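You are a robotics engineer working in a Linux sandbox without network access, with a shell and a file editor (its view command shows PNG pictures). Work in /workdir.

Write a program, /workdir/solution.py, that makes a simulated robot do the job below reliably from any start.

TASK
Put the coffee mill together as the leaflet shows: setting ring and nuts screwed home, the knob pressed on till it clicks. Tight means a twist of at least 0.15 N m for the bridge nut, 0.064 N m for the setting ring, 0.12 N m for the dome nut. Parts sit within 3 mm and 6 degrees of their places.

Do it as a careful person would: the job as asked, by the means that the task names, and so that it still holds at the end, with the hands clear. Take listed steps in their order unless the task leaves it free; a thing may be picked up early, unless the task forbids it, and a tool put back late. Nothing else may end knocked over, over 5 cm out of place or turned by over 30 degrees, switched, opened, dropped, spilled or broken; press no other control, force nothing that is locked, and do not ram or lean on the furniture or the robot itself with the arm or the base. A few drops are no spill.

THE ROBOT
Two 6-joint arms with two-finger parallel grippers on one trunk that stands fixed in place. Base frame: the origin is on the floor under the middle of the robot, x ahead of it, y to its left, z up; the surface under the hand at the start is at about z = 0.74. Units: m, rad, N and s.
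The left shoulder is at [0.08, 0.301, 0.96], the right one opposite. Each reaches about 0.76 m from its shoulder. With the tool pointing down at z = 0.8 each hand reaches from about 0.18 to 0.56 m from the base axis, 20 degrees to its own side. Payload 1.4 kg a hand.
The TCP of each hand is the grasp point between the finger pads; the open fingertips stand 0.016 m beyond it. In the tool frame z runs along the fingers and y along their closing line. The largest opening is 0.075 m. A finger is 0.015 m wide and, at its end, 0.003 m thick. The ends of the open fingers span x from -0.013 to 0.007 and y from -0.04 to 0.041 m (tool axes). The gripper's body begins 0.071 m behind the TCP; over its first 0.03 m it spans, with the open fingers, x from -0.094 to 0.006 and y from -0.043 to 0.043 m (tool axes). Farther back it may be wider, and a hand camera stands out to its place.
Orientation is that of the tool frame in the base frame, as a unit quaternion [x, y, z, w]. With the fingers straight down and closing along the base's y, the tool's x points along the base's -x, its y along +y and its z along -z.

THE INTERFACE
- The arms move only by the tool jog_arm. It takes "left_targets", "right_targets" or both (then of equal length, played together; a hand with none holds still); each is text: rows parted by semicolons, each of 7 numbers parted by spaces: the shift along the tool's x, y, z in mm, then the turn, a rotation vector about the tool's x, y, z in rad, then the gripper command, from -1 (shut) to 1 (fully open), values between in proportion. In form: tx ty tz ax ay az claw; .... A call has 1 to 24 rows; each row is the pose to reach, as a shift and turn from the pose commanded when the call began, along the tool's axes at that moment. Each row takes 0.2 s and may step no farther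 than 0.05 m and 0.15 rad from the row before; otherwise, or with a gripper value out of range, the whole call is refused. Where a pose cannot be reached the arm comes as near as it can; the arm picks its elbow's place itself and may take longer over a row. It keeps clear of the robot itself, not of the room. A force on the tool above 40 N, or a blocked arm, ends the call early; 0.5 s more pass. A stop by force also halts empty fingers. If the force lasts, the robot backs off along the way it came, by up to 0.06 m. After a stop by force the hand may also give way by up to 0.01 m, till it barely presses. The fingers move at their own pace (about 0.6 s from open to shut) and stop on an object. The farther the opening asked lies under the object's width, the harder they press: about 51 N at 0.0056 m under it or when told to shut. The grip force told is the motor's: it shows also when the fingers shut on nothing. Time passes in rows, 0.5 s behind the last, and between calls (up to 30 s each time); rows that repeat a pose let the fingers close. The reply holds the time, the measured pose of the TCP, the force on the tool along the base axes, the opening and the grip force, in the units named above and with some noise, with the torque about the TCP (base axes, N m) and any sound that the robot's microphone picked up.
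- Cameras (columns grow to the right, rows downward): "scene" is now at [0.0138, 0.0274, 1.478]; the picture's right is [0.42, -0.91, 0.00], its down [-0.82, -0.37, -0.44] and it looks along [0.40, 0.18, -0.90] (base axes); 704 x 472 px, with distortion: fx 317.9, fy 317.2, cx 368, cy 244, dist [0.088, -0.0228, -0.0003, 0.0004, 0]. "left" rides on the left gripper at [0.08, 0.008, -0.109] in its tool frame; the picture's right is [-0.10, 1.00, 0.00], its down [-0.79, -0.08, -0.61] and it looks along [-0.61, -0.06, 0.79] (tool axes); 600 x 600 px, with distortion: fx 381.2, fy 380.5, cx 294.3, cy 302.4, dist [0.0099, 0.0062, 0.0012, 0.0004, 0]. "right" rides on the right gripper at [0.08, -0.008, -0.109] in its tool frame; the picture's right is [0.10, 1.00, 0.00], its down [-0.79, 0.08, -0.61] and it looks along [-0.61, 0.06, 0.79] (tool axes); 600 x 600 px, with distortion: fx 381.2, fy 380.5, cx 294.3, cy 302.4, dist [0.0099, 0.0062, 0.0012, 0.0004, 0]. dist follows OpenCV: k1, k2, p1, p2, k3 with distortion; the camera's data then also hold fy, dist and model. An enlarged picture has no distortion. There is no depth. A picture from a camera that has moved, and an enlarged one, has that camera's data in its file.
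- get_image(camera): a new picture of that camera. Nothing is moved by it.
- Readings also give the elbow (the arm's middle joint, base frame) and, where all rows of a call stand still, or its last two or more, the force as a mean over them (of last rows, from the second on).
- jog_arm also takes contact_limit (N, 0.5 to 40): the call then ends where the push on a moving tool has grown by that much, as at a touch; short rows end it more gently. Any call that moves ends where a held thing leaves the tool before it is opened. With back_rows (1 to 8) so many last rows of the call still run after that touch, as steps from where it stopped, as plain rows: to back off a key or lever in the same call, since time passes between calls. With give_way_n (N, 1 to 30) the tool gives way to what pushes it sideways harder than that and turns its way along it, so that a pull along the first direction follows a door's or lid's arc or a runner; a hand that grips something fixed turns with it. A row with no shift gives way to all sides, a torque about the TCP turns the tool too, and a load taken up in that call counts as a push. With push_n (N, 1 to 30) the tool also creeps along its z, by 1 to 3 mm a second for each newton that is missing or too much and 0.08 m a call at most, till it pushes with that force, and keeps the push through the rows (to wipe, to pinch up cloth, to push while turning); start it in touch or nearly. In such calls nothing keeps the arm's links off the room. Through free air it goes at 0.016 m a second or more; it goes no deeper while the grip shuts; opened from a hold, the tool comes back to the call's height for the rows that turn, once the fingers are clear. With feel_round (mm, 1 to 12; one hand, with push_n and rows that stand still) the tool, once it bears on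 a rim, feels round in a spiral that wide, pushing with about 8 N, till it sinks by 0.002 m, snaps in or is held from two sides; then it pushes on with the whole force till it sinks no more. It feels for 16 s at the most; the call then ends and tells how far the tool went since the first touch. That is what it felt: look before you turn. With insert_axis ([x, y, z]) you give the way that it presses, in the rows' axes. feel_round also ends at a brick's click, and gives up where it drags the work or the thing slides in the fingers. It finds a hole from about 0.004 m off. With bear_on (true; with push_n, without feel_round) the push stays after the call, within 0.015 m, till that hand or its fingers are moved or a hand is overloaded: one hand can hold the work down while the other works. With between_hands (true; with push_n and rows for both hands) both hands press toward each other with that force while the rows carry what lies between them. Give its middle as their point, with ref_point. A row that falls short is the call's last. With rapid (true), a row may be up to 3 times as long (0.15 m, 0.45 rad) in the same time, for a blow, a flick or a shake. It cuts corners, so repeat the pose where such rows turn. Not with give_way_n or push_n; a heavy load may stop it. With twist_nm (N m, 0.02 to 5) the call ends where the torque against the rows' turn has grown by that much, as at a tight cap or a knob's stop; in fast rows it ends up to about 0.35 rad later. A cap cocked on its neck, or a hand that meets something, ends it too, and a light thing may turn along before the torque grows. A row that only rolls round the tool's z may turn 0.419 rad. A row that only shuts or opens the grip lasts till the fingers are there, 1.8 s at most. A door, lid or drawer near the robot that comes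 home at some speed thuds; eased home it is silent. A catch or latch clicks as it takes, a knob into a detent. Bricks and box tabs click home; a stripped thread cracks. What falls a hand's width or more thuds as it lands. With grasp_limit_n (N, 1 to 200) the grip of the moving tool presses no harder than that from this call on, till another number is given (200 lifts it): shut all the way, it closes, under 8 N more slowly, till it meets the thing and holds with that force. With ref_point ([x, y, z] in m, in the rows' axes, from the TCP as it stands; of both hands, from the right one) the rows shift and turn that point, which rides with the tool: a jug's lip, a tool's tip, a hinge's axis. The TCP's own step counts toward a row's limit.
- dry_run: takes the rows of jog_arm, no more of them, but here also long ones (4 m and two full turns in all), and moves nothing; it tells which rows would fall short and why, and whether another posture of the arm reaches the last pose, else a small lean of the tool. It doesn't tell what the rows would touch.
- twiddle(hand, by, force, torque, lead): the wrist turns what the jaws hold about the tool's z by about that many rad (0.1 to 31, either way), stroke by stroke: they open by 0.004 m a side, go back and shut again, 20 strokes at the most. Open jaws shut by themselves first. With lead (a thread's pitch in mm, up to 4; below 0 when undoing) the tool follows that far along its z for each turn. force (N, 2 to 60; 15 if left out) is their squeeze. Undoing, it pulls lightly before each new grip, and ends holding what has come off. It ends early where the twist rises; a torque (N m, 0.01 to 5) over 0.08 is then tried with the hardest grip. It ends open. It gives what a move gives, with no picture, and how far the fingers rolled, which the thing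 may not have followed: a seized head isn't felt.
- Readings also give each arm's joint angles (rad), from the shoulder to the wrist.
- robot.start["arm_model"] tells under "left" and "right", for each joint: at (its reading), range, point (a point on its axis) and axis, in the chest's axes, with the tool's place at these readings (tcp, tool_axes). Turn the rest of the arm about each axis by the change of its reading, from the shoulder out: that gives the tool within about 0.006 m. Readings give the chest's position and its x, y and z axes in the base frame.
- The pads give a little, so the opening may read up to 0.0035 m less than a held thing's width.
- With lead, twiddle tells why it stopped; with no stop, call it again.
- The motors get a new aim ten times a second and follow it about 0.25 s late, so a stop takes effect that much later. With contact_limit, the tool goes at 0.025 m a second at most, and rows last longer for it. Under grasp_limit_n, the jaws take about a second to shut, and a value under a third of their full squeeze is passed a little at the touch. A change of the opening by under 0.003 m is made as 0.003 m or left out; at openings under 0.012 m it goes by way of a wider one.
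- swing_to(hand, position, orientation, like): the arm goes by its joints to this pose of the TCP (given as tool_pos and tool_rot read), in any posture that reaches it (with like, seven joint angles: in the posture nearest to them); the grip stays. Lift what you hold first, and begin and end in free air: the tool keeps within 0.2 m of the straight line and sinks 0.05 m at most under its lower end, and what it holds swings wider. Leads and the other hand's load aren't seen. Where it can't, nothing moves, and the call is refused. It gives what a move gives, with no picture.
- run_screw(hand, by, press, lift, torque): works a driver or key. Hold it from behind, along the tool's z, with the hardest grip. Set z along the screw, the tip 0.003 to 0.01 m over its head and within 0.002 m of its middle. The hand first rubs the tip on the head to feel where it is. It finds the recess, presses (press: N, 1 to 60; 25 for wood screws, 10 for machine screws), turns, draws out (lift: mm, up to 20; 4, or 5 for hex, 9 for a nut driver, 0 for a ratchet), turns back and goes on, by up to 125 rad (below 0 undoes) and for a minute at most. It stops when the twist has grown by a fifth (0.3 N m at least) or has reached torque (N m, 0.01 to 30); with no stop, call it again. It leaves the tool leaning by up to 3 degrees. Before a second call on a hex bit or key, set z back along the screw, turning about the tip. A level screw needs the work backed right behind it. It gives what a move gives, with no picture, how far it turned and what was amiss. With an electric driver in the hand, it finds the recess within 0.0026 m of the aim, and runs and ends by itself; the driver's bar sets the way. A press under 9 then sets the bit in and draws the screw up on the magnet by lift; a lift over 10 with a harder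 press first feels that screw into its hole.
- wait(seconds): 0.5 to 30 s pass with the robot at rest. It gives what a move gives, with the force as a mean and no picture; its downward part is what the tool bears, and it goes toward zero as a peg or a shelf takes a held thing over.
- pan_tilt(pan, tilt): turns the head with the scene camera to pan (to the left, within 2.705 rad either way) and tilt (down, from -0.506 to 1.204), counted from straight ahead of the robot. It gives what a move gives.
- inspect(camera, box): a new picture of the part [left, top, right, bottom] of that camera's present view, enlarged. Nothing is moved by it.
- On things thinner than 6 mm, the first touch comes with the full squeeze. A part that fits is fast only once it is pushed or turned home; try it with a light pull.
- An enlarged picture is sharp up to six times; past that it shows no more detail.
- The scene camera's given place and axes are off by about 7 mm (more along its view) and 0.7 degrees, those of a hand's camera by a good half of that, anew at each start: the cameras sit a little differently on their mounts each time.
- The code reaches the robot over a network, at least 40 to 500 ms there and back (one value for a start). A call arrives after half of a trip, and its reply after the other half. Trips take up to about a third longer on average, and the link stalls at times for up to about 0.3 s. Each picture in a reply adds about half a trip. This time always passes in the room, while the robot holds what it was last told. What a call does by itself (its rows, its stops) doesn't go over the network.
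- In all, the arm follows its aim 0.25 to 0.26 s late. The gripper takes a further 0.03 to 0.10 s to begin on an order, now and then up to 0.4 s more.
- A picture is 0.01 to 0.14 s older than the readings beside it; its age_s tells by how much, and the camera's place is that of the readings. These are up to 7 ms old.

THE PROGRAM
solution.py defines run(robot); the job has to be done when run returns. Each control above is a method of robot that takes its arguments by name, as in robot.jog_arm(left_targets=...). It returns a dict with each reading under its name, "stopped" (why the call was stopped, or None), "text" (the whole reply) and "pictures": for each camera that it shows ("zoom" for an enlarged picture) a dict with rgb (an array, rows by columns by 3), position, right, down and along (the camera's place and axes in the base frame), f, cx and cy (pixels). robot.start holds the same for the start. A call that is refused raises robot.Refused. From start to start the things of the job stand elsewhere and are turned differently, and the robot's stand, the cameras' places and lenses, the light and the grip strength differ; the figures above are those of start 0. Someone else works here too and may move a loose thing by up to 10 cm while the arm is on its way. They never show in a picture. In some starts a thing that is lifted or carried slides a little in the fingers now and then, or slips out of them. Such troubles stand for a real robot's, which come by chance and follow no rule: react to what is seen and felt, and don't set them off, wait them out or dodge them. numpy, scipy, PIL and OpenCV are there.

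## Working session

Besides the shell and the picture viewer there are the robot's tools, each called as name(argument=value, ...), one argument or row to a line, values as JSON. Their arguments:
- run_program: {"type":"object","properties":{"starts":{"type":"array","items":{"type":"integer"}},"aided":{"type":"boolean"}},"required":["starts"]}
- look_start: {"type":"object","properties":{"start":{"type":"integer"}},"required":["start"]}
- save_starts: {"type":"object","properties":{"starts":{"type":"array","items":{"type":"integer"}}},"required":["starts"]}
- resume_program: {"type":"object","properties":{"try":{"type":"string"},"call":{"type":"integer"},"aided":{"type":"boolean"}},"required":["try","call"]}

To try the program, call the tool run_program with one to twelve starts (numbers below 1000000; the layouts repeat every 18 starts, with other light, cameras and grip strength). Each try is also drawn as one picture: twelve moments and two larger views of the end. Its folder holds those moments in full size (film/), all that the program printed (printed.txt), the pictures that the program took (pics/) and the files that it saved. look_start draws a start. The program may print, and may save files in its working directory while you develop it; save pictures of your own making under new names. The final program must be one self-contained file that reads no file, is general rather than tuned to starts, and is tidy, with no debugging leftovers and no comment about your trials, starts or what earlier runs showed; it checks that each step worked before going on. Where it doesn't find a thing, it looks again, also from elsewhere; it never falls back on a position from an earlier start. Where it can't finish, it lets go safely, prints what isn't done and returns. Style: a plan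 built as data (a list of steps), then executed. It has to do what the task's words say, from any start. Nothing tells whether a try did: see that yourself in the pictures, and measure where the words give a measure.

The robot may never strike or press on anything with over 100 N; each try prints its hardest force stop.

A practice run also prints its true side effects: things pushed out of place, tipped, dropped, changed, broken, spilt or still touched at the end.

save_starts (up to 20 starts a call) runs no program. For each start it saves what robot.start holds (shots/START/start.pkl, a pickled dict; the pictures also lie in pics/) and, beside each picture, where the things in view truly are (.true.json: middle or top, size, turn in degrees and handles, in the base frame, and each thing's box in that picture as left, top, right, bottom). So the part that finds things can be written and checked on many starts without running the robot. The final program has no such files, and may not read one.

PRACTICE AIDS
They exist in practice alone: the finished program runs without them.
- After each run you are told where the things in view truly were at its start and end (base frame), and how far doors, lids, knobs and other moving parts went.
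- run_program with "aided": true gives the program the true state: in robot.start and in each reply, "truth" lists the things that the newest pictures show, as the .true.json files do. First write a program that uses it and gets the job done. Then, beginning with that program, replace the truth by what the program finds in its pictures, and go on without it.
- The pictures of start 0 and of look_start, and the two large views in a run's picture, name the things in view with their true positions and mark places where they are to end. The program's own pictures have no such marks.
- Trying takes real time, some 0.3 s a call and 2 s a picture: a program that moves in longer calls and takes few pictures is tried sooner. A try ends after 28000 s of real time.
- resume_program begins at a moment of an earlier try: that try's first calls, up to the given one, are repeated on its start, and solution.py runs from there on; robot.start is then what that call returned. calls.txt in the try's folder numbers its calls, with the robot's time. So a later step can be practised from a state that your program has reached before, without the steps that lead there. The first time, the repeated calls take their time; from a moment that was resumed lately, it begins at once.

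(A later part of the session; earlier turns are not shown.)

```bash
cd /workdir && cat src/72_search.py dev/hooks.py dev/build.py; cat dev/lg.sh dev/sl.sh
```

```text
# ---------------------------------------------------------------- finding things in a picture

# The materials' colours (see hues) less that of the table, and how much they vary.
COLOURS = {'table': ((0, 0, 0), (0.035, 0.04, 0.25)), 'pine': ((-0.11, -0.02, 0.1), (0.03, 0.04, 0.25)),
           'paper': ((-0.21, -0.31, 0.25), (0.05, 0.06, 0.25)), 'black': ((-0.2, -0.33, -0.75), (0.06, 0.08, 0.35)),
           'brass': ((0.12, 0.7, -0.4), (0.13, 0.27, 0.5)), 'copper': ((0.32, 0.27, -0.3), (0.1, 0.15, 0.4)),
           'oak': ((0.08, 0.08, -0.55), (0.05, 0.07, 0.33)), 'red': ((0.67, -0.26, -0.64), (0.14, 0.08, 0.35)),
           'steel': ((-0.13, -0.2, -0.1), (0.1, 0.15, 0.5)), 'walnut': ((0.14, -0.02, -0.95), (0.1, 0.15, 0.45))}
# The part of the room in which things are looked for: least and greatest x and y.
WORKPLACE = np.array([(0.13, -0.55), (0.74, 0.8)])


def first(item):
    return item[0]


def hues(rgb):
    """The logarithms of red over green, of green over blue, and of green."""
    return cv2.transform(np.log(rgb.astype(np.float32) + 6), np.array([(1.0, -1, 0), (0, 1, -1), (0, 1, 0)]))


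def density(colours, material):
    mean, deviations = np.float32(COLOURS[material])
    return np.exp(-0.5 * (((colours - mean) / deviations) ** 2).sum(-1)) / deviations.prod()


class Palette:
    """A small copy of a view: how much each pixel looks like each material, and which pixels are not yet explained."""

    def __init__(self, world, view, blinds):
        self.world, self.view = world, view
        zoom = view.f * max(-view.T[2, 2], 0.5) / (view.T[2, 3] - TABLE)
        self.scale = min(1.0, 500 / zoom)
        self.zoom = zoom * self.scale
        small = cv2.resize(view.rgb, None, fx=self.scale, fy=self.scale, interpolation=cv2.INTER_AREA)
        self.free = cv2.erode(np.uint8(small.any(-1)), np.ones((3, 3)))
        self.cover(blinds + [(body.shape, body.T) for body in world.known() if body.kind not in BOARDS])
        colours = hues(small)
        colours -= self.cast(colours) if self.free.any() else 0
        densities = {material: density(colours, material) for material in COLOURS}
        wood = densities['table'] + densities['pine']
        self.likeness = {material: d / (wood + d * (material != 'pine') + 3) for material, d in densities.items()}
        top = cv2.morphologyEx(np.uint8(wood > 150), cv2.MORPH_OPEN, np.ones((9, 9)))
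        if top.any():
            cv2.fillConvexPoly(top, cv2.convexHull(cv2.findNonZero(top)), 1)
            self.free &= cv2.dilate(top, np.ones((13, 13)))
        xx, xy, yy = gradients(np.log(np.float32(small) + 25))
        self.edginess = np.dstack([xx, xy, yy]) * ((xx + yy) / ((xx + yy) ** 2 + 0.13 ** 4))[..., None]

    def cover(self, solids):
        """Nothing else is to be found where these solids show."""
        for shape, T in solids:
            tris = apply(inv(self.view.T) @ T, shape.tris)
            for tri in np.clip(self.view.pixels(tris[tris[..., 2].min(1) > 0.005]) * self.scale, -5000, 5000):
                cv2.fillConvexPoly(self.free, np.int32(np.rint(tri)), 0)

    def cast(self, colours):
        """The table's colour in this light."""
        rows, columns = (each[::7] for each in np.nonzero(self.free))
        ground = self.view.on_level(np.c_[columns, rows] / self.scale, TABLE)
        outward = (np.abs(ground[:, :2] - WORKPLACE.mean(0)) / np.ptp(WORKPLACE, axis=0)).max(1)
        middle = np.argsort(outward)[:max((outward < 0.5).sum() // 2, 50)]
        seen = colours[rows[middle], columns[middle]]
        pine = 0.02 + 0.96 * (self.world.floor(ground[middle]) > TABLE) if all(self.world[b].known for b in BOARDS) else 0.5
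        return max((np.median(seen, 0) + (redder, 0, 0) for redder in np.arange(-0.04, 0.14, 0.01)), key=lambda cast:
                   np.log(pine * density(seen - cast, 'pine') + (1 - pine) * density(seen - cast, 'table') + 30).sum())

    def likely_pixels(self, body):
        """Where a body's colours gather and, unless it is large, edges run all ways."""
        shape = body.shape

        def gathered(values):
            return cv2.GaussianBlur(np.float32(values), (0, 0), np.sqrt(shape.area.sum()) * self.zoom / 6.5)

        score = gathered(self.free * np.max([self.likeness[material] for material in set(shape.paint)], 0))
        if body.kind not in FACING:
            xx, xy, yy = gathered(self.edginess * cv2.erode(self.free, np.ones((5, 5)))[..., None]).transpose(2, 0, 1)
            score = (score + 0.05) * (xx + yy - np.hypot(xx - yy, 2 * xy))
        peaks = [at for at in summits(score, 4 if shape.radius > 0.07 else 8) if score[at] > score.max() / 20]
        if body.kind in BOARDS:
            peaks = sorted(peaks[:2], key=lambda at: at[1], reverse=body.kind == 'right board')[:1]
        return (np.reshape(peaks, (-1, 2))[:, ::-1] + 0.5) / self.scale - 0.5

    def tint(self, shape, T):
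        """How well the picture's colours go with a shape at T, from 0 to 1."""
        points, which = apply(T, shape.skin[0]), shape.skin[1]
        facing = np.maximum((unit(self.view.T[:3, 3] - points) * (shape.normals[which] @ T[:3, :3].T)).sum(1), 0)
        pixels = self.view.project(points)
        columns, rows = np.clip((pixels + 0.5) * self.scale, 0, np.array(self.free.shape[::-1]) - 1).astype(int).T
        like = sum(self.likeness[material][rows, columns] * (shape.paint[which] == material) for material in set(shape.paint))
        shown = facing * self.view.within(pixels) * self.free[rows, columns]
        return float(like @ shown / max(shown.sum(), 0.6 * facing.sum()))


@dataclasses.dataclass
class Rest:
    """A way in which a shape may lie; by how much its height and tilt may differ from that, and how unusual it is."""
    shape: Shape
    middle: np.ndarray
    turn: np.ndarray
    rise: float
    tilt: float
    odd: float

    @property
    def T(self):
        return shift(*self.middle) @ self.turn @ shift(*-self.shape.centre)

    def doubt(self, aside):
        return about_point(apply(self.turn, self.shape.centre), (aside, aside, self.rise), (self.tilt, self.tilt, 0.2))


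Find = collections.namedtuple('Find', 'merit fit rest')


class Search:
    """Finds things in a view. Colour suggests where to look; the outline tells what lies there, and how."""

    def __init__(self, eyes, view, by_colour=True):
        self.eyes, self.world, self.view, self.blinds = eyes, eyes.world, view, eyes.blinds(view)
        self.palette = Palette(self.world, view, self.blinds) if by_colour else None

    def tint(self, shape, T):
        return self.palette.tint(shape, T) if self.palette else 1.0

    def rests(self, body, pixel):
        """The ways in which a body may lie with its middle at a pixel."""
        world, view, shape = self.world, self.view, body.shape
        spot = view.on_level(pixel, TABLE + BOARD / 2 + min(shape.centre[2], 0.02))
        ring = level(circle(shape.radius + 0.004, 16), 0) * (shape.radius < 0.1)
        floors = world.floor(spot + ring)
        downhill = (floors.max() - floors) @ ring
        fixtures = [apply(world[name].T, world[name].cloud) for name in BOARDS if world[name].known and body.kind in ON_RESTS]
        spot = view.on_level(pixel, TABLE + BOARD + REST + shape.centre[2])
        raised = any(np.linalg.norm((points - spot)[:, :2], axis=1).min() < 0.6 * shape.radius for points in fixtures)
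        for T, leaning, odd in postures(body.kind, downhill):
            height = -apply(T, shape.corners - shape.centre)[:, 2].min()
            floor = TABLE if leaning else world.floor(view.on_level([pixel], TABLE + BOARD + height))[0] + REST * raised
            tilt = 0.12 if norm(downhill) or abs(T[2, 2]) < 0.9 else 0.04 if body.kind in ON_RESTS else 0.01
            yield Rest(shape, view.on_level(pixel, floor + height), T, 0.005 if norm(downhill) else 0.0007, tilt, odd)

    def guesses(self, body, pixel, reach):
        """Each rest near a pixel, slid to where its outline lies best on the picture's edges, with a score."""
        view, shape, found = self.view, body.shape, []
        rests = list(self.rests(body, pixel))
        size = shape.radius * view.f / max(apply(inv(view.T), rests[0].middle)[2], 0.05)
        scale = min(1.0, (36 if shape.radius > 0.05 else 22) / size)
        edges = EdgeMap(view, pixel - 2 * size, pixel + 2 * size, scale)
        span = int(reach * size * scale) + 1
        for rest in rests:
            trace = Trace(view, shape, inv(view.T) @ rest.T, (), 60)
            if len(trace.points) > 15:
                score = edges.slide(trace.pixels, trace.normals, (span, span))
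                at = np.unravel_index(score.argmax(), score.shape)
                rest.middle = view.on_level(pixel + (np.array(at[::-1]) - span) / scale, rest.middle[2])
                found.append((score[at] + 0.3 * min(self.tint(shape, rest.T), 0.6) - rest.odd, rest, 1.6 / scale))
        return sorted(found, key=first, reverse=True)

    def best(self, body, pixels):
        """The best find of a body near any of the pixels."""
        view, shape, belief, camera = self.view, body.shape, self.world.belief, self.eyes.camera(self.view)
        others, axes = self.eyes.in_the_way(view, body, self.blinds), twice(view.T[:3, :3].T)

        def fitted(rest, start, width):
            frame = belief.fixed(rest.T).seen_from(camera)
            fit = Fit(view, shape, start, frame.T, axes @ rest.doubt(0.02) @ axes.T + belief.doubt(frame), others, width)
            colour = min(1.0, 0.25 + 5 * shape.radius + 1.6 * self.tint(shape, view.T @ fit.T))
            return Find((fit.merit() - rest.odd) * colour, fit, rest)

        rough = sorted((guess for pixel in pixels for guess in self.guesses(body, pixel, 0.8)[:1]), key=first, reverse=True)
        finds = [fitted(rest, inv(view.T) @ rest.T, width) for score, near, _ in rough[:3] if score > rough[0][0] - 0.15
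                 for _, rest, width in self.guesses(body, view.project(near.middle), 0.25)[:6]]
        best = max(finds, key=first, default=Find(0.0, None, None))
        if best.merit > 0.2:
            starts, width = likely_starts(view, best.fit.trace, axes @ best.rest.doubt(0.1 * shape.radius) @ axes.T / 6)
            best = max([best] + [fitted(best.rest, start, width) for start in starts], key=first)
        return best

    def find(self, body):
        """Look for a body all over the view, and learn its pose if it is there."""
        find = self.best(body, self.palette.likely_pixels(body))
        if find.merit > 0.45:
            self.adopt(body, find)
            self.palette.cover([] if body.kind in BOARDS else [(body.shape, body.T)])

    def adopt(self, body, find):
        body.put(find.rest.T, find.rest.doubt(0.02))
        self.world.belief.learn(body.frame().seen_from(self.eyes.camera(self.view)).J, find.fit.information, find.fit.pull)
        self.world.keep_above_floor(body)
        self.view.T = self.eyes.camera(self.view).T
# ======================= DEV ONLY
import pickle, time, os, json
np.set_printoptions(precision=2, suppress=True, linewidth=220)
TRUE_NAMES={'mill case':'case','grounds drawer':'drawer','burr spindle':'spindle','mill funnel':'funnel','bearing bridge':'bridge','spindle bush':'bush','mill crank':'crank','crank knob':'knob','crank parts board':'right board','burr parts board':'left board','mill leaflet':'leaflet'}
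class Dev:
    n=0; t=0; truth={}; out=None; calls=[]; world=None; cpu0=time.process_time(); draw=True
def log(*a):
    if Dev.out is None: Dev.out=open('log.txt','w')
    print(f'{Dev.n:4d} {Dev.t:6.1f}',*a,file=Dev.out,flush=True)
def say(*a): log(*a); print(Dev.n,*a)
def mm(g): return np.r_[g[:3]*1e3,np.degrees(g[3:])]
def note_truth(r):
    seen={}
    for t in r.get('truth') or []: seen.setdefault(TRUE_NAMES.get(t['name'],t['name']),[]).append(dict(t,n=Dev.n))
    Dev.truth.update(seen)
class Spy:
    def __init__(s,robot): s.r=robot; s.start=robot.start; s.Refused=robot.Refused; note_truth(robot.start)
    def __getattr__(s,name):
        def f(**k):
            Dev.n+=1
            try: r=getattr(s.r,name)(**k)
            except s.Refused as e: log('REFUSED',name,e); Dev.calls.append(dict(n=Dev.n,name=name,args=k,refused=str(e))); raise
            Dev.t=r.get('t',Dev.t); note_truth(r)
            w=Dev.world
            Dev.calls.append(dict(n=Dev.n,name=name,args=k,reply={a:b for a,b in r.items() if a not in('pictures','text')},before={h:(a.q.copy(),a.aim.copy()) for h,a in w.arms.items()} if w else None))
            odd={a:b for a,b in r.items() if b is not None and a not in('text','pictures','truth','t','chest position','chest axes','head pan, tilt','stops so far') and not a.startswith(('left_','right_')) and 'joints allow' not in a}
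            if odd and name not in('inspect','get_image'): log('  ',name,odd)
            return r
        return f
def true_gap(body):
    ts=Dev.truth.get(body.kind)
    if not ts: return ''
    T=body.T; c=apply(T,body.shape.centre); t=min(ts,key=lambda t:norm(t['centre']-c))
    if t['n']!=Dev.n: return ''
    d=(c-t['centre'])*1e3
    return f"err {d[0]:.1f} {d[1]:.1f} {d[2]:.1f} tilt {np.degrees(angle(T[:3,2],UP)):.1f}/{t['tilt']}"+('' if body.shape.turned else f" yaw {np.degrees(wrap(yaw_of(T)-np.radians(t['yaw']))):.1f}")
def overlay(view,traces,name):
    im=(255*(view.rgb/255)**.65).astype(np.uint8)
    for fit,ok in traces:
        if fit is None: continue
        tr=fit.trace
        if not len(tr.points): continue
        px=view.pixels(apply(fit.T,tr.points)); hits=getattr(fit,'hits',np.zeros(len(px)))
        if len(hits)!=len(px): hits=np.zeros(len(px))
        for x,h in zip(px,hits): cv2.circle(im,tuple(np.rint(x*16).astype(int)),12,((0,255,0) if h>.4 else (0,160,255)) if ok else (255,0,255),-1,cv2.LINE_AA,4)
    os.makedirs('ov',exist_ok=True); cv2.imwrite(f'ov/{name}.jpg',im[...,::-1],[cv2.IMWRITE_JPEG_QUALITY,88])
_match=match
def match(view,shape,T,doubt,others,*a,**k):
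    fit=_match(view,shape,T,doubt,others,*a,**k); Dev.fit=fit; Dev.args=(T,doubt); return fit
_measure=Eyes.measure
def measure(self,view,body,blinds,*a,**k):
    Dev.fit=None; r=_measure(self,view,body,blinds,*a,**k); f=Dev.fit
    if f is not None:
        view.__dict__.setdefault('traces',[]).append((f,r is not None))
        view.__dict__.setdefault('cases',[]).append(dict(name=body.name,kind=body.kind,T=Dev.args[0],doubt=Dev.args[1],fit=f.T,q=f.quality,ok=r is not None))
        log(f"      {'+' if r else '-'} {body.name:14s} n{len(f.trace.points):3d} q{f.quality:.2f} s{getattr(f,'surprise',0):4.1f} mv",mm(gap(Dev.args[0],f.T)).round(1),true_gap(body))
    return r
Eyes.measure=measure
def snapshot(view):
    w=Dev.world; os.makedirs('snap',exist_ok=True)
    pickle.dump(dict(n=Dev.n,camera=view.camera,T=view.T,cases=view.__dict__.get('cases',[]),bodies={b.name:b.T for b in w.known()},arms={h:(a.T,a.opening,a.q) for h,a in w.arms.items()},truth={k:v for k,v in Dev.truth.items() if v[0]['n']==Dev.n}),open(f'snap/{Dev.n:04d}.pkl','wb'))
_take=Eyes.take_in
def take_in(self,view,*a,**k):
    log('   look',view.camera,f'f{view.f:.0f}'); r=_take(self,view,*a,**k)
    if Dev.draw: overlay(view,view.__dict__.get('traces',[]),f'{Dev.n:04d}')
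    snapshot(view); return r
Eyes.take_in=take_in
_ff=Eyes.find_fingers
def find_fingers(self,arm):
    _ff(self,arm); f=Dev.fit; log('fingers',arm.hand,f'q{f.quality:.2f}',mm(gap(arm.mount,self.belief.values[arm.hand+' camera']))); overlay(f.trace.view,[(f,True)],f'{Dev.n:04d}')
Eyes.find_fingers=find_fingers
_settle=Rig.settle
def settle(self,arm,goal,point=pose(),*a,**k):
    n=Dev.n; g=mm(gap(arm.T@point,goal)); r=_settle(self,arm,goal,point,*a,**k); log('   settle',r,Dev.n-n,g.round(1),'->',mm(gap(arm.T@point,goal)).round(1)); return r
Rig.settle=settle
def put_from_truth(world,things):
    nuts=0
    for t in things:
        name=TRUE_NAMES.get(t['name'],t['name'])
        if name=='bridge nut': nuts+=1; name+=f' {nuts}'
        if name not in world.bodies: continue
        b=world[name]; R=rot([0,0,np.radians(t['yaw'])]); c=np.array(t['centre'])
        T=pose(R,[c[0],c[1],t['foot_top_z'][0]]) if name in BOARDS else pose(R,c-R@b.shape.centre)
        if t['tilt'] not in (0,180): continue
        b.put(T,spread(.002,.002,.0003,.001,.001,.02))
def finish():
    pickle.dump(Dev.calls,open('calls.pkl','wb')); say('cpu',round(time.process_time()-Dev.cpu0),'t',Dev.t)
def guarded(f):
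    def run(robot):
        import traceback
        try: f(Spy(robot))
        except Exception: log(traceback.format_exc()); print(traceback.format_exc()[-200:])
        finish()
    return run
def checkpoint(w,eyes,extra=None):
    os.makedirs('ck',exist_ok=True); nm=lambda p: None if p is None else getattr(p,'hand',None) or p.name
    pickle.dump(dict(n=Dev.n,values=w.belief.values,slots=w.belief.slots,P=w.belief.P,bodies={b.name:(b.known,nm(b.parent)) for b in w.bodies.values()},
        arms={h:dict({k:getattr(a,k) for k in('q','aim','lead','opening','asked','mount')},load=nm(a.load),grip=a.grip and a.grip.__dict__) for h,a in w.arms.items()},
        whole={c:{k:x for k,x in v.__dict__.items() if k not in('rgb','tone','traces','cases')} for c,v in eyes.whole.items()},extra=extra),open(f'ck/{Dev.n}.pkl','wb')); log('CHECKPOINT',Dev.n,extra)
def restore(robot,path):
    d=pickle.load(open(path,'rb')); real=robot.start; robot.start=pickle.load(open('/workdir/shots/0/start.pkl','rb')); Dev.n=d['n']
    w=Dev.world=World(robot.start); rig=Rig(robot,w); eyes=Eyes(rig); robot.start=rig.reply=real
    w.belief.values,w.belief.slots,w.belief.P=d['values'],d['slots'],d['P']; get=lambda n: None if n is None else w.arms.get(n) or w[n]
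    for n,(k,p) in d['bodies'].items(): w[n].known,w[n].parent=k,get(p)
    for h,a in d['arms'].items():
        w.arms[h].__dict__.update(a); w.arms[h].load=get(a['load'])
        if a['grip']: g=w.arms[h].grip=Grip.__new__(Grip); g.__dict__.update(a['grip'])
    for c,v in d['whole'].items(): eyes.whole[c].__dict__.update(v)
    return w,rig,eyes,d['extra']
_route=route
def route(world,body,goal,*a,**k):
    t=time.process_time(); r=_route(world,body,goal,*a,**k); arm,grip,tool,stop=r
    log('ROUTE',body.name,arm.hand,f'lean {np.degrees(angle(tool[:3,2],-UP)):.0f}','direct' if stop is goal else stop.poses[0][:3,3],inverse(arm.hand,tool),f'{time.process_time()-t:.1f}s'); return r
_take_body=Hands.take
def take(self,arm,body,grip,*a,**k):
    _take_body(self,arm,body,grip,*a,**k); log('took',body.name,arm.opening,self.rig.reply[arm.hand+'_grasp_force'],mm(gap(inv(grip.tool),body.local)).round(1))
Hands.take=take
def tr(kind): return [(t['centre'],t['yaw'],t['tilt']) for t in Dev.truth.get(kind,[]) if t['n']>Dev.n-4]
def wrap_log(cls,name,f):
    old=getattr(cls,name)
    def new(self,*a,**k):
        r=old(self,*a,**k); f(self,r,*a,**k); return r
    setattr(cls,name,new)
def stat(rig,arm):
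    r=rig.reply; return 'Mz',r[arm.hand+'_ft_torque'][2],'F',np.array(r[arm.hand+'_force']),'lead',(arm.lead*1e3).round(0),'open',arm.opening,r[arm.hand+'_grasp_force']
wrap_log(Screwing,'twist',lambda s,r: log('TWIST',round(r,2),*stat(s.rig,s.arm)))
wrap_log(Screwing,'roll',lambda s,r,to,pitch=0,pace=0: pitch and log('ROLL',r,round(s.last-s.first,1),*stat(s.rig,s.arm)))
wrap_log(Screwing,'regrip',lambda s,r,*a: log('OVER',np.array(s.mill.offset(s.step)),[t for k in(s.body.kind,'spindle','case') for t in [[(round(x['centre'][2]*1e3),x['yaw']) for x in Dev.truth.get(k,[])]]]))
wrap_log(Mill,'line_up',lambda s,r,arm,goal: log('LINED',arm.load.name,mm(gap(arm.load.T,goal())).round(1),'z',round((inv(s.case.T)@arm.load.T)[2,3]*1e3,1)))
wrap_log(Mill,'enter',lambda s,r,arm,goal,mouth,*a,**k: log('PASSED',mouth,mm(gap(arm.load.T,goal(mouth))).round(1),*stat(s.rig,arm)))
wrap_log(Hands,'let_go',lambda s,r,arm,*a: log('LETGO'))
for _n in('lower','screw','press','point'): wrap_log(Mill,_n,lambda s,r,step,*a: log('DONE',step.action,step.name,np.array(s.offset(step)),tr(s.world[step.name].kind)))
_fs=Eyes.follow_slide
def follow_slide(self,view,body,pinch):
    P=self.belief.P.copy(); _fs(self,view,body,pinch)
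    if np.abs(P-self.belief.P).max()>0: log('SLIDE?',body.name)
Eyes.follow_slide=follow_slide
wrap_log(Rig,'press',lambda s,r,arm,force,*a,**k: norm(force)>2 and log('PRESS',force,r,arm.T[:3,3]*1e3,*stat(s,arm)))
wrap_log(Turning,'end_at',lambda s,r,roll: log('ENDAT',round(roll,2),round(s.rolled(),2),s.arm.opening,tr('spindle'),tr('crank'),np.degrees(yaw_of(s.arm.T))))
_steady=Screwing.steady
def steady(self):
    t=time.process_time(); _steady(self); log('STEADY',self.first,self.last,self.helper.q,'lean',np.degrees(angle(self.helper.T[:3,2],-UP)),self.helper.opening,time.process_time()-t)
Screwing.steady=steady
_anchor=Rig.anchor
def anchor(self,arm):
    q,l,t=arm.q,arm.lead,Dev.t; _anchor(self,arm); log('ANCHOR',arm.hand,(l*1e3).round(0),((arm.q-q)*1e3).round(0),round(Dev.t-t,1))
Rig.anchor=anchor
import sys, glob
# python3 dev/build.py [dev files...]  -> solution.py
parts=[open(f).read().strip('\n') for f in sorted(glob.glob('/workdir/src/*.py'))]+[open(f).read() for f in sys.argv[1:]]
open('/workdir/solution.py','w').write('\n\n\n'.join(parts)+'\n')
#!/bin/bash
# lg.sh run from to [all] : log without the per-body lines unless all
f=$(ls -d /workdir/runs/$1*/ | tail -1)log.txt
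awk -v a=$2 -v b=$3 '($1+0>=a && $1+0<=b) || $1!~/^[0-9]+$/' $f | if [ -z "$4" ]; then grep -v '^ *[0-9]* *[0-9.]*       + \|look [lrs]'; else grep -E "$4"; fi | cut -c1-${W:-190} | sed 's/  */ /g'
#!/bin/bash
# short log: sl.sh run from to [regex]
W=${W:-170} /workdir/dev/lg.sh $1 ${2:-0} ${3:-99999} "${4:-ROLL|OVER|TWIST|PRESS|ENDAT|STEADY|DONE|PASSED|ROUTE|SLIDE|stopped|sound|CHECK|took|LETGO|Trace|File|Error|Trouble|Lost|TROUBLE}" | sed 's/F \[[^]]*\] lead \[.* \([-0-9]*\)\.\] open/l6 \1/'
```

```bash
cd /workdir; ls dev; cat dev/exp12.py | head -60
```

```text
F.npy
ba.py
base0.py
build.py
col.py
common.py
det.py
detv.py
dims.py
draw18.py
ed.py
exp1.py
exp10.py
exp11.py
exp12.py
exp13.py
exp2.py
exp3.py
exp4.py
exp5.py
exp6.py
exp7.py
exp7a.py
exp8.py
exp9.py
fingerfit.py
fr.py
hooks.py
lay.py
lay2.py
leadcmp.py
leads.py
lg.sh
mont.py
mos.py
overlay0.py
par.json
shapes_par.py
sl.sh
surv.py
tq.py
two.py
@guarded
def run(robot):
    w,rig,eyes,_=restore(robot,'/workdir/runs/024_start14/ck/1332.pkl'); h=Hands(rig,eyes); m=Mill(h); arm=w.arms['left']
    for st in [Step('screw','dome nut',148.5,guide='spindle',thread=-.6,pitch=1.0,torque=.45,held='crank')]:
        try: getattr(m,st.action)(st)
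        except Trouble as e: say('TROUBLE',e)
        checkpoint(w,eyes,st.name)
```

```bash
cd /workdir && cat src/42_hand.py; sed -n 1,30p src/35_kinematics.py; grep -n "^def \|^class \|^    def " src/20_mesh.py src/30_view.py src/35_kinematics.py src/50_belief.py src/55_match.py | cut -c1-150; cat dev/lay2.py dev/draw18.py dev/common.py dev/det.py
```

```text
# ---------------------------------------------------------------- the hand and what it takes up (tool axes)

TIP = 0.016
WIDEST = 0.075
# Sections of a finger in mm: z, far edge, near edge, inner bevel, thickness at the near and far edge, bevel's start.
FINGER = np.array([(-71, -94, 7.2, 5, 25, 25, -17), (-60, -94, 7.2, 5, 25, 25, -17), (-52, -73, 7.8, 4.7, 21.4, 23.2, -17),
                   (-41, -50, 7.2, 2.6, 18.5, 19.5, -14), (-28, -36.8, 7.2, 2.2, 13, 13.7, -8.3),
                   (-11, -25.6, 6.8, 1.2, 6.3, 6.3, 0.3), (0, -19, 6.5, 0.5, 4.8, 4.5, 5.9),
                   (14.8, -6.3, 6.4, 0.7, 2.2, 2.2, 6), (16, -3.5, 4.8, 0.1, 1.3, 1.8, 3.5)], float)
# Boxes (low and high corner): palm, wrist motors, the camera's strut, the camera.
HOUSINGS = np.array([[(-95, -50, -101), (7, 50, -71)], [(-76, -32, -200), (-12, 32, -101)],
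                     [(-20, -15, -130), (80, 15, -104)], [(70, -24, -135), (103, 24, -101)]]) * MM
PLATE = Shape([('black', block(-100, 150, -450, 450, 810, 893))])
PALM = Shape([('black', block(-95, 8, -58, 58, -101, -68))])
SHELL = Shape([('black', block(*(box / MM).T.ravel())) for box in HOUSINGS])
LINKS = [(radius, Shape([('black', lathe([(0, -40), (radius / MM, -40), (radius / MM, length / MM + 40),
                                          (0, length / MM + 40)], 8))]))
         for radius, length in ((0.05, UPPER_ARM), (0.045, norm(FOREARM)), (0.042, WRIST))]


def fingers_shape(opening):
    sections = [np.array([(far, 0), (start, 0), (near, bevel), (near, thick), (far, thick_far)]) + (0, opening / 2 / MM)
                for _, far, near, bevel, thick, thick_far, start in FINGER]
    return Shape([('black', capped(*(level((s * (1, side))[::side], z) for s, z in zip(sections, FINGER[:, 0]))))
                  for side in (-1, 1)])


def box_distance(points, low, high):
    return np.linalg.norm(np.maximum(np.maximum(low - points, points - high), 0), axis=-1)


def finger_distance(points, opening):
    """About how far points (tool axes) are from the fingers."""
    x, y, z = points.T
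    far, thick = (np.interp(z, FINGER[:, 0] * MM, FINGER[:, k] * MM) for k in (1, 5))
    across = np.abs(y) - opening / 2
    outside = [np.maximum(z - TIP, -0.071 - z), np.maximum((far - x) * 0.72, x - 0.007),
               np.maximum(-across, (across - thick) * 0.95)]
    return np.linalg.norm(np.maximum(outside, 0), axis=0) + np.minimum(np.max(outside, 0), 0)


def hand_corners(opening):
    """Points on the fingers' edges, and the corners of the housings."""
    z = np.array([16, 14.8, 8, 0, -11, -28, -44, -60])
    far, near, thick = (np.interp(z, FINGER[:, 0], FINGER[:, k]) for k in (1, 2, 5))
    fingers = [np.c_[x, side * (opening / 2 / MM + y), z] * MM for x in (far, near) for y in (0 * z, thick) for side in (-1, 1)]
    boxes = [(x, y, z) for box in HOUSINGS for x in box[:, 0] for y in box[:, 1] for z in box[:, 2]]
    return np.vstack(fingers), np.array(boxes)
# ---------------------------------------------------------------- the arm's geometry

SIDES = {'left': -1.0, 'right': 1.0}
UPPER_ARM, FOREARM, WRIST = 0.264, np.array([-0.06, 0.245]), 0.074
TCP = np.array([0.044, 0.0, 0.1663])
LIMITS = np.array([(-1.9, 1.9), (-0.7, 2.05), (0.45, 2.8), (-1.535, 1.535), (-1.535, 1.535), (-2.059, 2.059)])


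def foot(hand):
    return np.array([0.06, -0.3 * SIDES[hand], 0.96])


def about(axis, angles):
    """Rotations about x, y or z (0, 1, 2) by each of the angles."""
    i, j = (axis + 1) % 3, (axis + 2) % 3
    R = np.zeros(np.shape(angles) + (3, 3))
    R[..., axis, axis] = 1
    R[..., i, i] = R[..., j, j] = np.cos(angles)
    R[..., j, i] = np.sin(angles)
    R[..., i, j] = -R[..., j, i]
    return R


def skeleton(hand, q):
    """The tool's pose, and a point on each joint's axis with the axis itself."""
    links = ((0, 0, 0), (0.02, 0, 0), (0, 0, UPPER_ARM), (FOREARM[0], 0, FOREARM[1]), (0, 0, WRIST), (0, 0, 0))
    R, p, points, axes = np.eye(3), foot(hand), [], []
    for link, axis, value in zip(links, (2, 1, 1, 1, 0, 2), q):
        p = p + R @ link
        R = R @ about(axis, value)
src/20_mesh.py:3:def circle(r, n=28, at=(0, 0)):
src/20_mesh.py:8:def rounded(width, depth, r=0.0, n=4):
src/20_mesh.py:16:def level(outline, z):
src/20_mesh.py:20:def lathe(profile, n=28, at=(0, 0)):
src/20_mesh.py:25:def tube(bore, radius, height, bevel=0.0):
src/20_mesh.py:31:def capped(*rings):
src/20_mesh.py:36:def slab(outline, z0, z1):
src/20_mesh.py:40:def block(x0, x1, y0, y1, z0, z1):
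src/20_mesh.py:44:class Shape:
src/20_mesh.py:51:    def __init__(self, pieces, marks=(), turned=False):
src/20_mesh.py:88:    def scatter(self, count):
src/20_mesh.py:95:    def cloud(self):
src/30_view.py:3:class View:
src/30_view.py:6:    def __init__(self, picture):
src/30_view.py:21:    def tone(self):
src/30_view.py:24:    def pixels(self, points):
src/30_view.py:28:    def project(self, points):
src/30_view.py:31:    def rays(self, pixels):
src/30_view.py:35:    def on_level(self, pixels, z):
src/30_view.py:39:    def within(self, pixels, margin=3):
src/30_view.py:42:    def contrast(self, pixels, normals, reach):
src/30_view.py:51:def stitched(pictures, f):
src/30_view.py:63:def camera_pose(picture):
src/30_view.py:68:def colour_change(step):
src/30_view.py:74:def hidden(points, solids, slack=0.0008):
src/30_view.py:100:def outline(view, shape, T, others=(), count=200):
src/30_view.py:128:def edge_normals(view, shape, T, points, edges):
src/30_view.py:134:def peaks(contrast, count=4):
src/30_view.py:144:def gradients(tone):
src/30_view.py:151:class EdgeMap:
src/30_view.py:156:    def __init__(self, view, low, high, scale):
src/30_view.py:174:    def slide(self, pixels, normals, reach):
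src/35_kinematics.py:9:def foot(hand):
src/35_kinematics.py:13:def about(axis, angles):
src/35_kinematics.py:24:def skeleton(hand, q):
src/35_kinematics.py:36:def forward(hand, q):
src/35_kinematics.py:40:def jacobian(hand, q):
src/35_kinematics.py:45:def inverse(hand, T):
src/35_kinematics.py:62:def leeway(q):
src/35_kinematics.py:67:def joint_angles(hand, readings):
src/35_kinematics.py:74:def weight_torques(hand, q):
src/50_belief.py:3:class Frame:
src/50_belief.py:6:    def __init__(self, T, J):
src/50_belief.py:9:    def __matmul__(self, local):
src/50_belief.py:15:    def seen_from(self, other):
src/50_belief.py:20:def twice(R):
src/50_belief.py:24:def spread(*deviations):
src/50_belief.py:28:def about_point(point, shifts, turns):
src/50_belief.py:35:class Belief:
src/50_belief.py:40:    def __init__(self):
src/50_belief.py:44:    def put(self, name, value, covariance):
src/50_belief.py:54:    def blur(self, name, covariance, keep=1.0):
src/50_belief.py:62:    def fixed(self, T):
src/50_belief.py:65:    def follow(self, parent, name):
src/50_belief.py:71:    def replace(self, name, frame):
src/50_belief.py:80:    def doubt(self, frame):
src/50_belief.py:83:    def learn(self, J, information, pull):
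src/50_belief.py:94:    def observe(self, J, surprise, deviations):
src/55_match.py:3:class Trace:
src/55_match.py:6:    def __init__(self, view, shape, T, others, count=160):
src/55_match.py:11:    def move(self, T):
src/55_match.py:26:class Fit:
src/55_match.py:31:    def __init__(self, view, shape, start, mean, doubt, others, width):
src/55_match.py:62:    def merit(self):
src/55_match.py:66:def likely_starts(view, trace, doubt, count=3):
src/55_match.py:101:def summits(score, count):
src/55_match.py:109:def match(view, shape, T, doubt, others):
src/55_match.py:122:def preference(view, shape, poses, others):
import json,numpy as np
def things(s):
    th={}
    for c in ('scene','left','right'):
        for t in json.load(open(f'/workdir/shots/{s}/pics/000_{c}.true.json'))['things']: th[(t['name'],tuple(t['centre']))]=t
    return list(th.values())
if __name__=='__main__':
  for s in range(18):
    T=things(s); c=[t for t in T if t['name']=='mill case'][0]; p=np.array(c['centre'][:2]); y=np.radians(c['yaw'])
    dl=np.linalg.norm(p-(.06,.3)); dr=np.linalg.norm(p-(.06,-.3)); o=np.array([np.sin(y),-np.cos(y)])
    st=max(np.linalg.norm(p+k*.051*np.array([np.cos(y),np.sin(y)])-(.06,.3)) for k in(-1,1))
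    print(s,p,'yaw',round(c['yaw']),f'L{dl:.2f} R{dr:.2f} stud{st:.2f} open',np.round(o,1),' '.join(f"{t['name'].split()[-1]}:{t['tilt']}" for t in T if t['tilt'] and 'knob' not in t['name']))
import sys; sys.path.insert(0,'/workdir/dev')
from lay2 import *
import cv2
S=235; W,H=int(1.15*S),int(.66*S)
def px(p): return (int((.7-p[1])*S*16),int((.72-p[0])*S*16))
def rect(im,c,sz,yaw,col,th=1):
    R=np.array([[np.cos(yaw),-np.sin(yaw)],[np.sin(yaw),np.cos(yaw)]]); P=[c[:2]+R@(np.array(s)*sz[:2]/2) for s in((1,1),(-1,1),(-1,-1),(1,-1))]
    cv2.polylines(im,[np.array([px(p) for p in P])],True,col,th,cv2.LINE_AA,4); return R
def draw(s):
    im=np.full((H,W,3),255,np.uint8); cv2.rectangle(im,(0,0),(W-1,H-1),(0,0,0)); rect(im,np.array([.025,0]),np.array([.25,.9]),0,(90,90,90))
    for y in(.3,-.3): cv2.circle(im,px((.06,y)),int(.42*S*16),(215,215,215),1,cv2.LINE_AA,4)
    for t in things(s):
        c=np.array(t['centre']); col={'mill case':(0,0,200),'grounds drawer':(0,140,0)}.get(t['name'],(0,160,220) if 'board' in t['name'] else (200,0,0))
        R=rect(im,c,np.array(t['size']),np.radians(t['yaw']),col)
        if t['name'] in('mill case','grounds drawer'): cv2.line(im,px(c),px(c[:2]+R@(0,-.09)),col,1,cv2.LINE_AA,4)
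    cv2.putText(im,str(s),(3,14),0,.5,(0,0,0)); return im
def sheet(ims): cv2.imwrite('/tmp/m.png',np.vstack([np.hstack((ims+[ims[0]*0]*2)[k:k+5]) for k in range(0,20,5)]))
if __name__=='__main__': sheet([draw(s) for s in range(18)])
import pickle, glob, json, sys, time
for _f in sorted(glob.glob('/workdir/src/*.py')): exec(compile(open(_f).read(),_f,'exec'))
np.set_printoptions(precision=2, suppress=True, linewidth=200)
exec(open('/workdir/dev/mos.py').read().split("if __name__")[0])
exec(open('/workdir/dev/hooks.py').read().split('class Dev')[0])
class R: start=pickle.load(open('/workdir/shots/0/start.pkl','rb'))
ORDER=['left board','right board','case','funnel','drawer','bridge','crank','ring burr','spindle','setting ring','knob','thrust washer','bush','lock washer','bridge nut 1','bridge nut 2','dome nut']
_b=Search.best
def best(s,body,px):
    t=time.process_time(); r=_b(s,body,px); s.last=tuple(r)+(0,len(px),time.process_time()-t,s.tint(body.shape,s.view.T@r[1].T) if r[1] else 0); return r
Search.best=best
def detect(s,verbose=True):
    d=load(s); w=World(R.start); rig=Rig(R,w); eyes=Eyes(rig)
    for h,a in w.arms.items(): a.q=d['q'][h]
    wv=View(d['whole']); wv.camera='scene'; v=stitched(d['tiles'],1600.); v.camera='scene'; res={}
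    se=Search(eyes,wv); se.find(w['leaflet']); res['leaflet']=se.last
    v.T=eyes.camera(v).T; f=eyes.measure(v,w['leaflet'],[]); print('leaflet',round(res['leaflet'][0],2),f and round(f.quality,2),w['leaflet'].T[2,:2]); se=Search(eyes,v)
    for n in ORDER: se.find(w[n]); res[n]=se.last
    errs={}
    for n,r in res.items():
        b=w[n]; ts=[t for t in d['things'] if TRUE_NAMES.get(t['name'],t['name'])==b.kind]
        if b.known and ts:
            c=apply(b.T,b.shape.centre); t=min(ts,key=lambda t:norm(t['centre']-c)); errs[n]=(c-t['centre'])*1e3,t
    med=np.median([e for e,_ in errs.values()],0)*(1,1,0); print('==',s,med,round(sum(r[5] for r in res.values())),'s')
    for n,r in res.items():
        b=w[n]; txt=f'{n:14s} m{r[0]:.2f} q{r[1].quality if r[1] else 0:.2f} c{r[6]:.2f} n{r[4]} {r[5]:.1f}s'; bad=r[0]<.55
        if n in errs:
            e,t=errs[n]; tl=np.degrees(angle(b.T[:3,2],UP)); yw=np.degrees(wrap(yaw_of(b.T)-np.radians(t['yaw']),np.pi if n in('bridge','leaflet') else 2*np.pi))*(not b.shape.turned)
            txt+=f" {(e-med).round(0)} tilt {tl:.0f}/{t['tilt']} yaw {yw:.0f}"; bad|=norm(e-med)>(15 if n=='leaflet' else 5) or abs(tl-t['tilt'])>8 or abs(yw)>3
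        if verbose or bad: print(txt)
    im=(255*(v.rgb/255)**.75).astype(np.uint8)
    for b in w.known():
        for x in Trace(v,b.shape,inv(v.T)@b.T,(),400 if b.shape.radius>.1 else 60).pixels: cv2.circle(im,tuple(np.rint(x).astype(int)),1,(0,255,0),-1)
    cv2.imwrite(f'/tmp/det{s}.png',im[100:1100,200:2500,::-1])
    return w,se
if __name__=='__main__':
    for s in sys.argv[1:]: detect(s,len(sys.argv)==2)
```

```bash
cd /workdir && python3 dev/draw18.py && sed -n 1,62p src/30_view.py && cat dev/exp13.py | head -30 && cat dev/mos.py | head -12
```

```text
# ---------------------------------------------------------------- pictures

class View:
    """A picture without distortion. T is where its camera is thought to be."""

    def __init__(self, picture):
        rgb = picture['rgb']
        self.f, self.c = float(picture['f']), np.array([picture['cx'], picture['cy']]) - 0.5
        if 'dist' in picture:
            given = np.array([[self.f, 0, self.c[0]], [0, picture['fy'], self.c[1]], [0, 0, 1]])
            square = np.array([[self.f, 0, self.c[0]], [0, self.f, self.c[1]], [0, 0, 1]])
            maps = cv2.initUndistortRectifyMap(given, np.array(picture['dist'], float), None, square,
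                                               rgb.shape[1::-1], cv2.CV_32FC1)
            rgb = cv2.remap(rgb, *maps, cv2.INTER_CUBIC, borderMode=cv2.BORDER_REPLICATE)
        self.rgb = rgb
        self.size = np.array(rgb.shape[1::-1])
        self.told = camera_pose(picture)
        self.T = self.told

    def tone(self):
        return np.log(cv2.GaussianBlur(self.rgb.astype(np.float32), (0, 0), 0.7) + 25)

    def pixels(self, points):
        """Where points given in the camera's frame show."""
        return points[..., :2] / np.maximum(points[..., 2:], 0.005) * self.f + self.c

    def project(self, points):
        return self.pixels(apply(inv(self.T), points))

    def rays(self, pixels):
        flat = (np.asarray(pixels, float) - self.c) / self.f
        return np.concatenate([flat, np.ones(flat.shape[:-1] + (1,))], -1) @ self.T[:3, :3].T

    def on_level(self, pixels, z):
        rays = self.rays(pixels)
        return self.T[:3, 3] + rays * (z - self.T[2, 3]) / np.minimum(rays[..., 2:], -1e-3)

    def within(self, pixels, margin=3):
        return ((pixels > margin) & (pixels < self.size - 1 - margin)).all(-1)

    def contrast(self, pixels, normals, reach):
        """How sharply the colour changes along each normal, from -reach to reach pixels."""
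        steps = np.arange(-reach - 1, reach + 2)[None, :, None] * normals[:, None]
        along = np.c_[-normals[:, 1], normals[:, 0]]
        line = sum(cv2.remap(self.tone, (pixels + k * along)[:, None].astype(np.float32) + steps.astype(np.float32),
                             None, cv2.INTER_LINEAR, borderMode=cv2.BORDER_REPLICATE) for k in (-1.5, 0, 1.5)) / 3
        return colour_change(line[:, 2:] - line[:, :-2])


def stitched(pictures, f):
    """Pictures from one standing camera, joined into a view of this focal length."""
    views = [View(picture) for picture in pictures]
    low = np.min([-view.c / view.f for view in views], 0) * f
    width, height = (np.max([(view.size - view.c) / view.f for view in views], 0) * f - low).astype(int)
    rgb = np.zeros((height, width, 3), np.uint8)
    for view in views:
        placing = np.c_[np.eye(2), -view.c] * f / view.f - np.c_[np.zeros((2, 2)), low]
        cv2.warpAffine(view.rgb, placing, (width, height), rgb, cv2.INTER_CUBIC, cv2.BORDER_TRANSPARENT)
    return View(dict(pictures[0], rgb=rgb, f=f, cx=0.5 - low[0], cy=0.5 - low[1]))


@guarded
def run(robot):
    w=Dev.world=World(robot.start); rig=Rig(robot,w); eyes=Eyes(rig)
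    for arm in w.arms.values(): rig.park(arm)
    rig.call('pan_tilt',pan=.15,tilt=1.05)
    r=robot.get_image(camera='scene'); p0=r['pictures']['scene']; v=View(p0)
    pts=np.array([(x,y,.75) for x in np.linspace(.13,.74,14) for y in np.linspace(-.55,.8,28)]); px=np.clip(v.project(pts),0,v.size); lo,hi=px.min(0),px.max(0)
    size=v.size/(1600/v.f); n=np.ceil((hi-lo)/size/.93).astype(int)
    things={}; tiles=[]
    for x in np.linspace(lo[0],hi[0]-size[0],n[0]):
        for y in np.linspace(lo[1],hi[1]-size[1],n[1]):
            if not ((px>(x,y))&(px<size+(x,y))).all(1).any(): continue
            box=[int(x),int(y),int(x+size[0]),int(y+size[1])]
            r=robot.inspect(camera='scene',box=box); p=dict(r['pictures']['zoom']); p['box']=box; p['rgb']=cv2.imencode('.png',p['rgb'])[1]; tiles.append(p)
            for t in r.get('truth',[]): things[t['name'],tuple(np.round(t['centre'],2))]=t
    pickle.dump(dict(whole=p0,tiles=tiles,things=list(things.values()),q={h:a.q for h,a in w.arms.items()}),open('survey.pkl','wb'))
    rig.call('pan_tilt',pan=2.6,tilt=-0.4)
exec(open('/workdir/dev/common.py').read())
def load(s):
    d=pickle.load(open(f'/workdir/data/{s}.pkl','rb'))
    for t in d['tiles']: t['rgb']=cv2.imdecode(t['rgb'],1)
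    return d
if __name__=='__main__':
    d=load(sys.argv[1])
    for t in d['tiles'][:6]: print(t['box'],t['rgb'].shape,t['f'],t['cx'],t['cy'],t['along'],t['position'])
    vs=[View(t) for t in d['tiles']]
    xs,ys=np.arange(.78,.1,-.001/1.2),np.arange(.82,-.58,-.001/1.2)
    P=np.stack(np.broadcast_arrays(xs[:,None],ys[None],.75),-1)
    out=np.zeros(P.shape,np.uint8)
```

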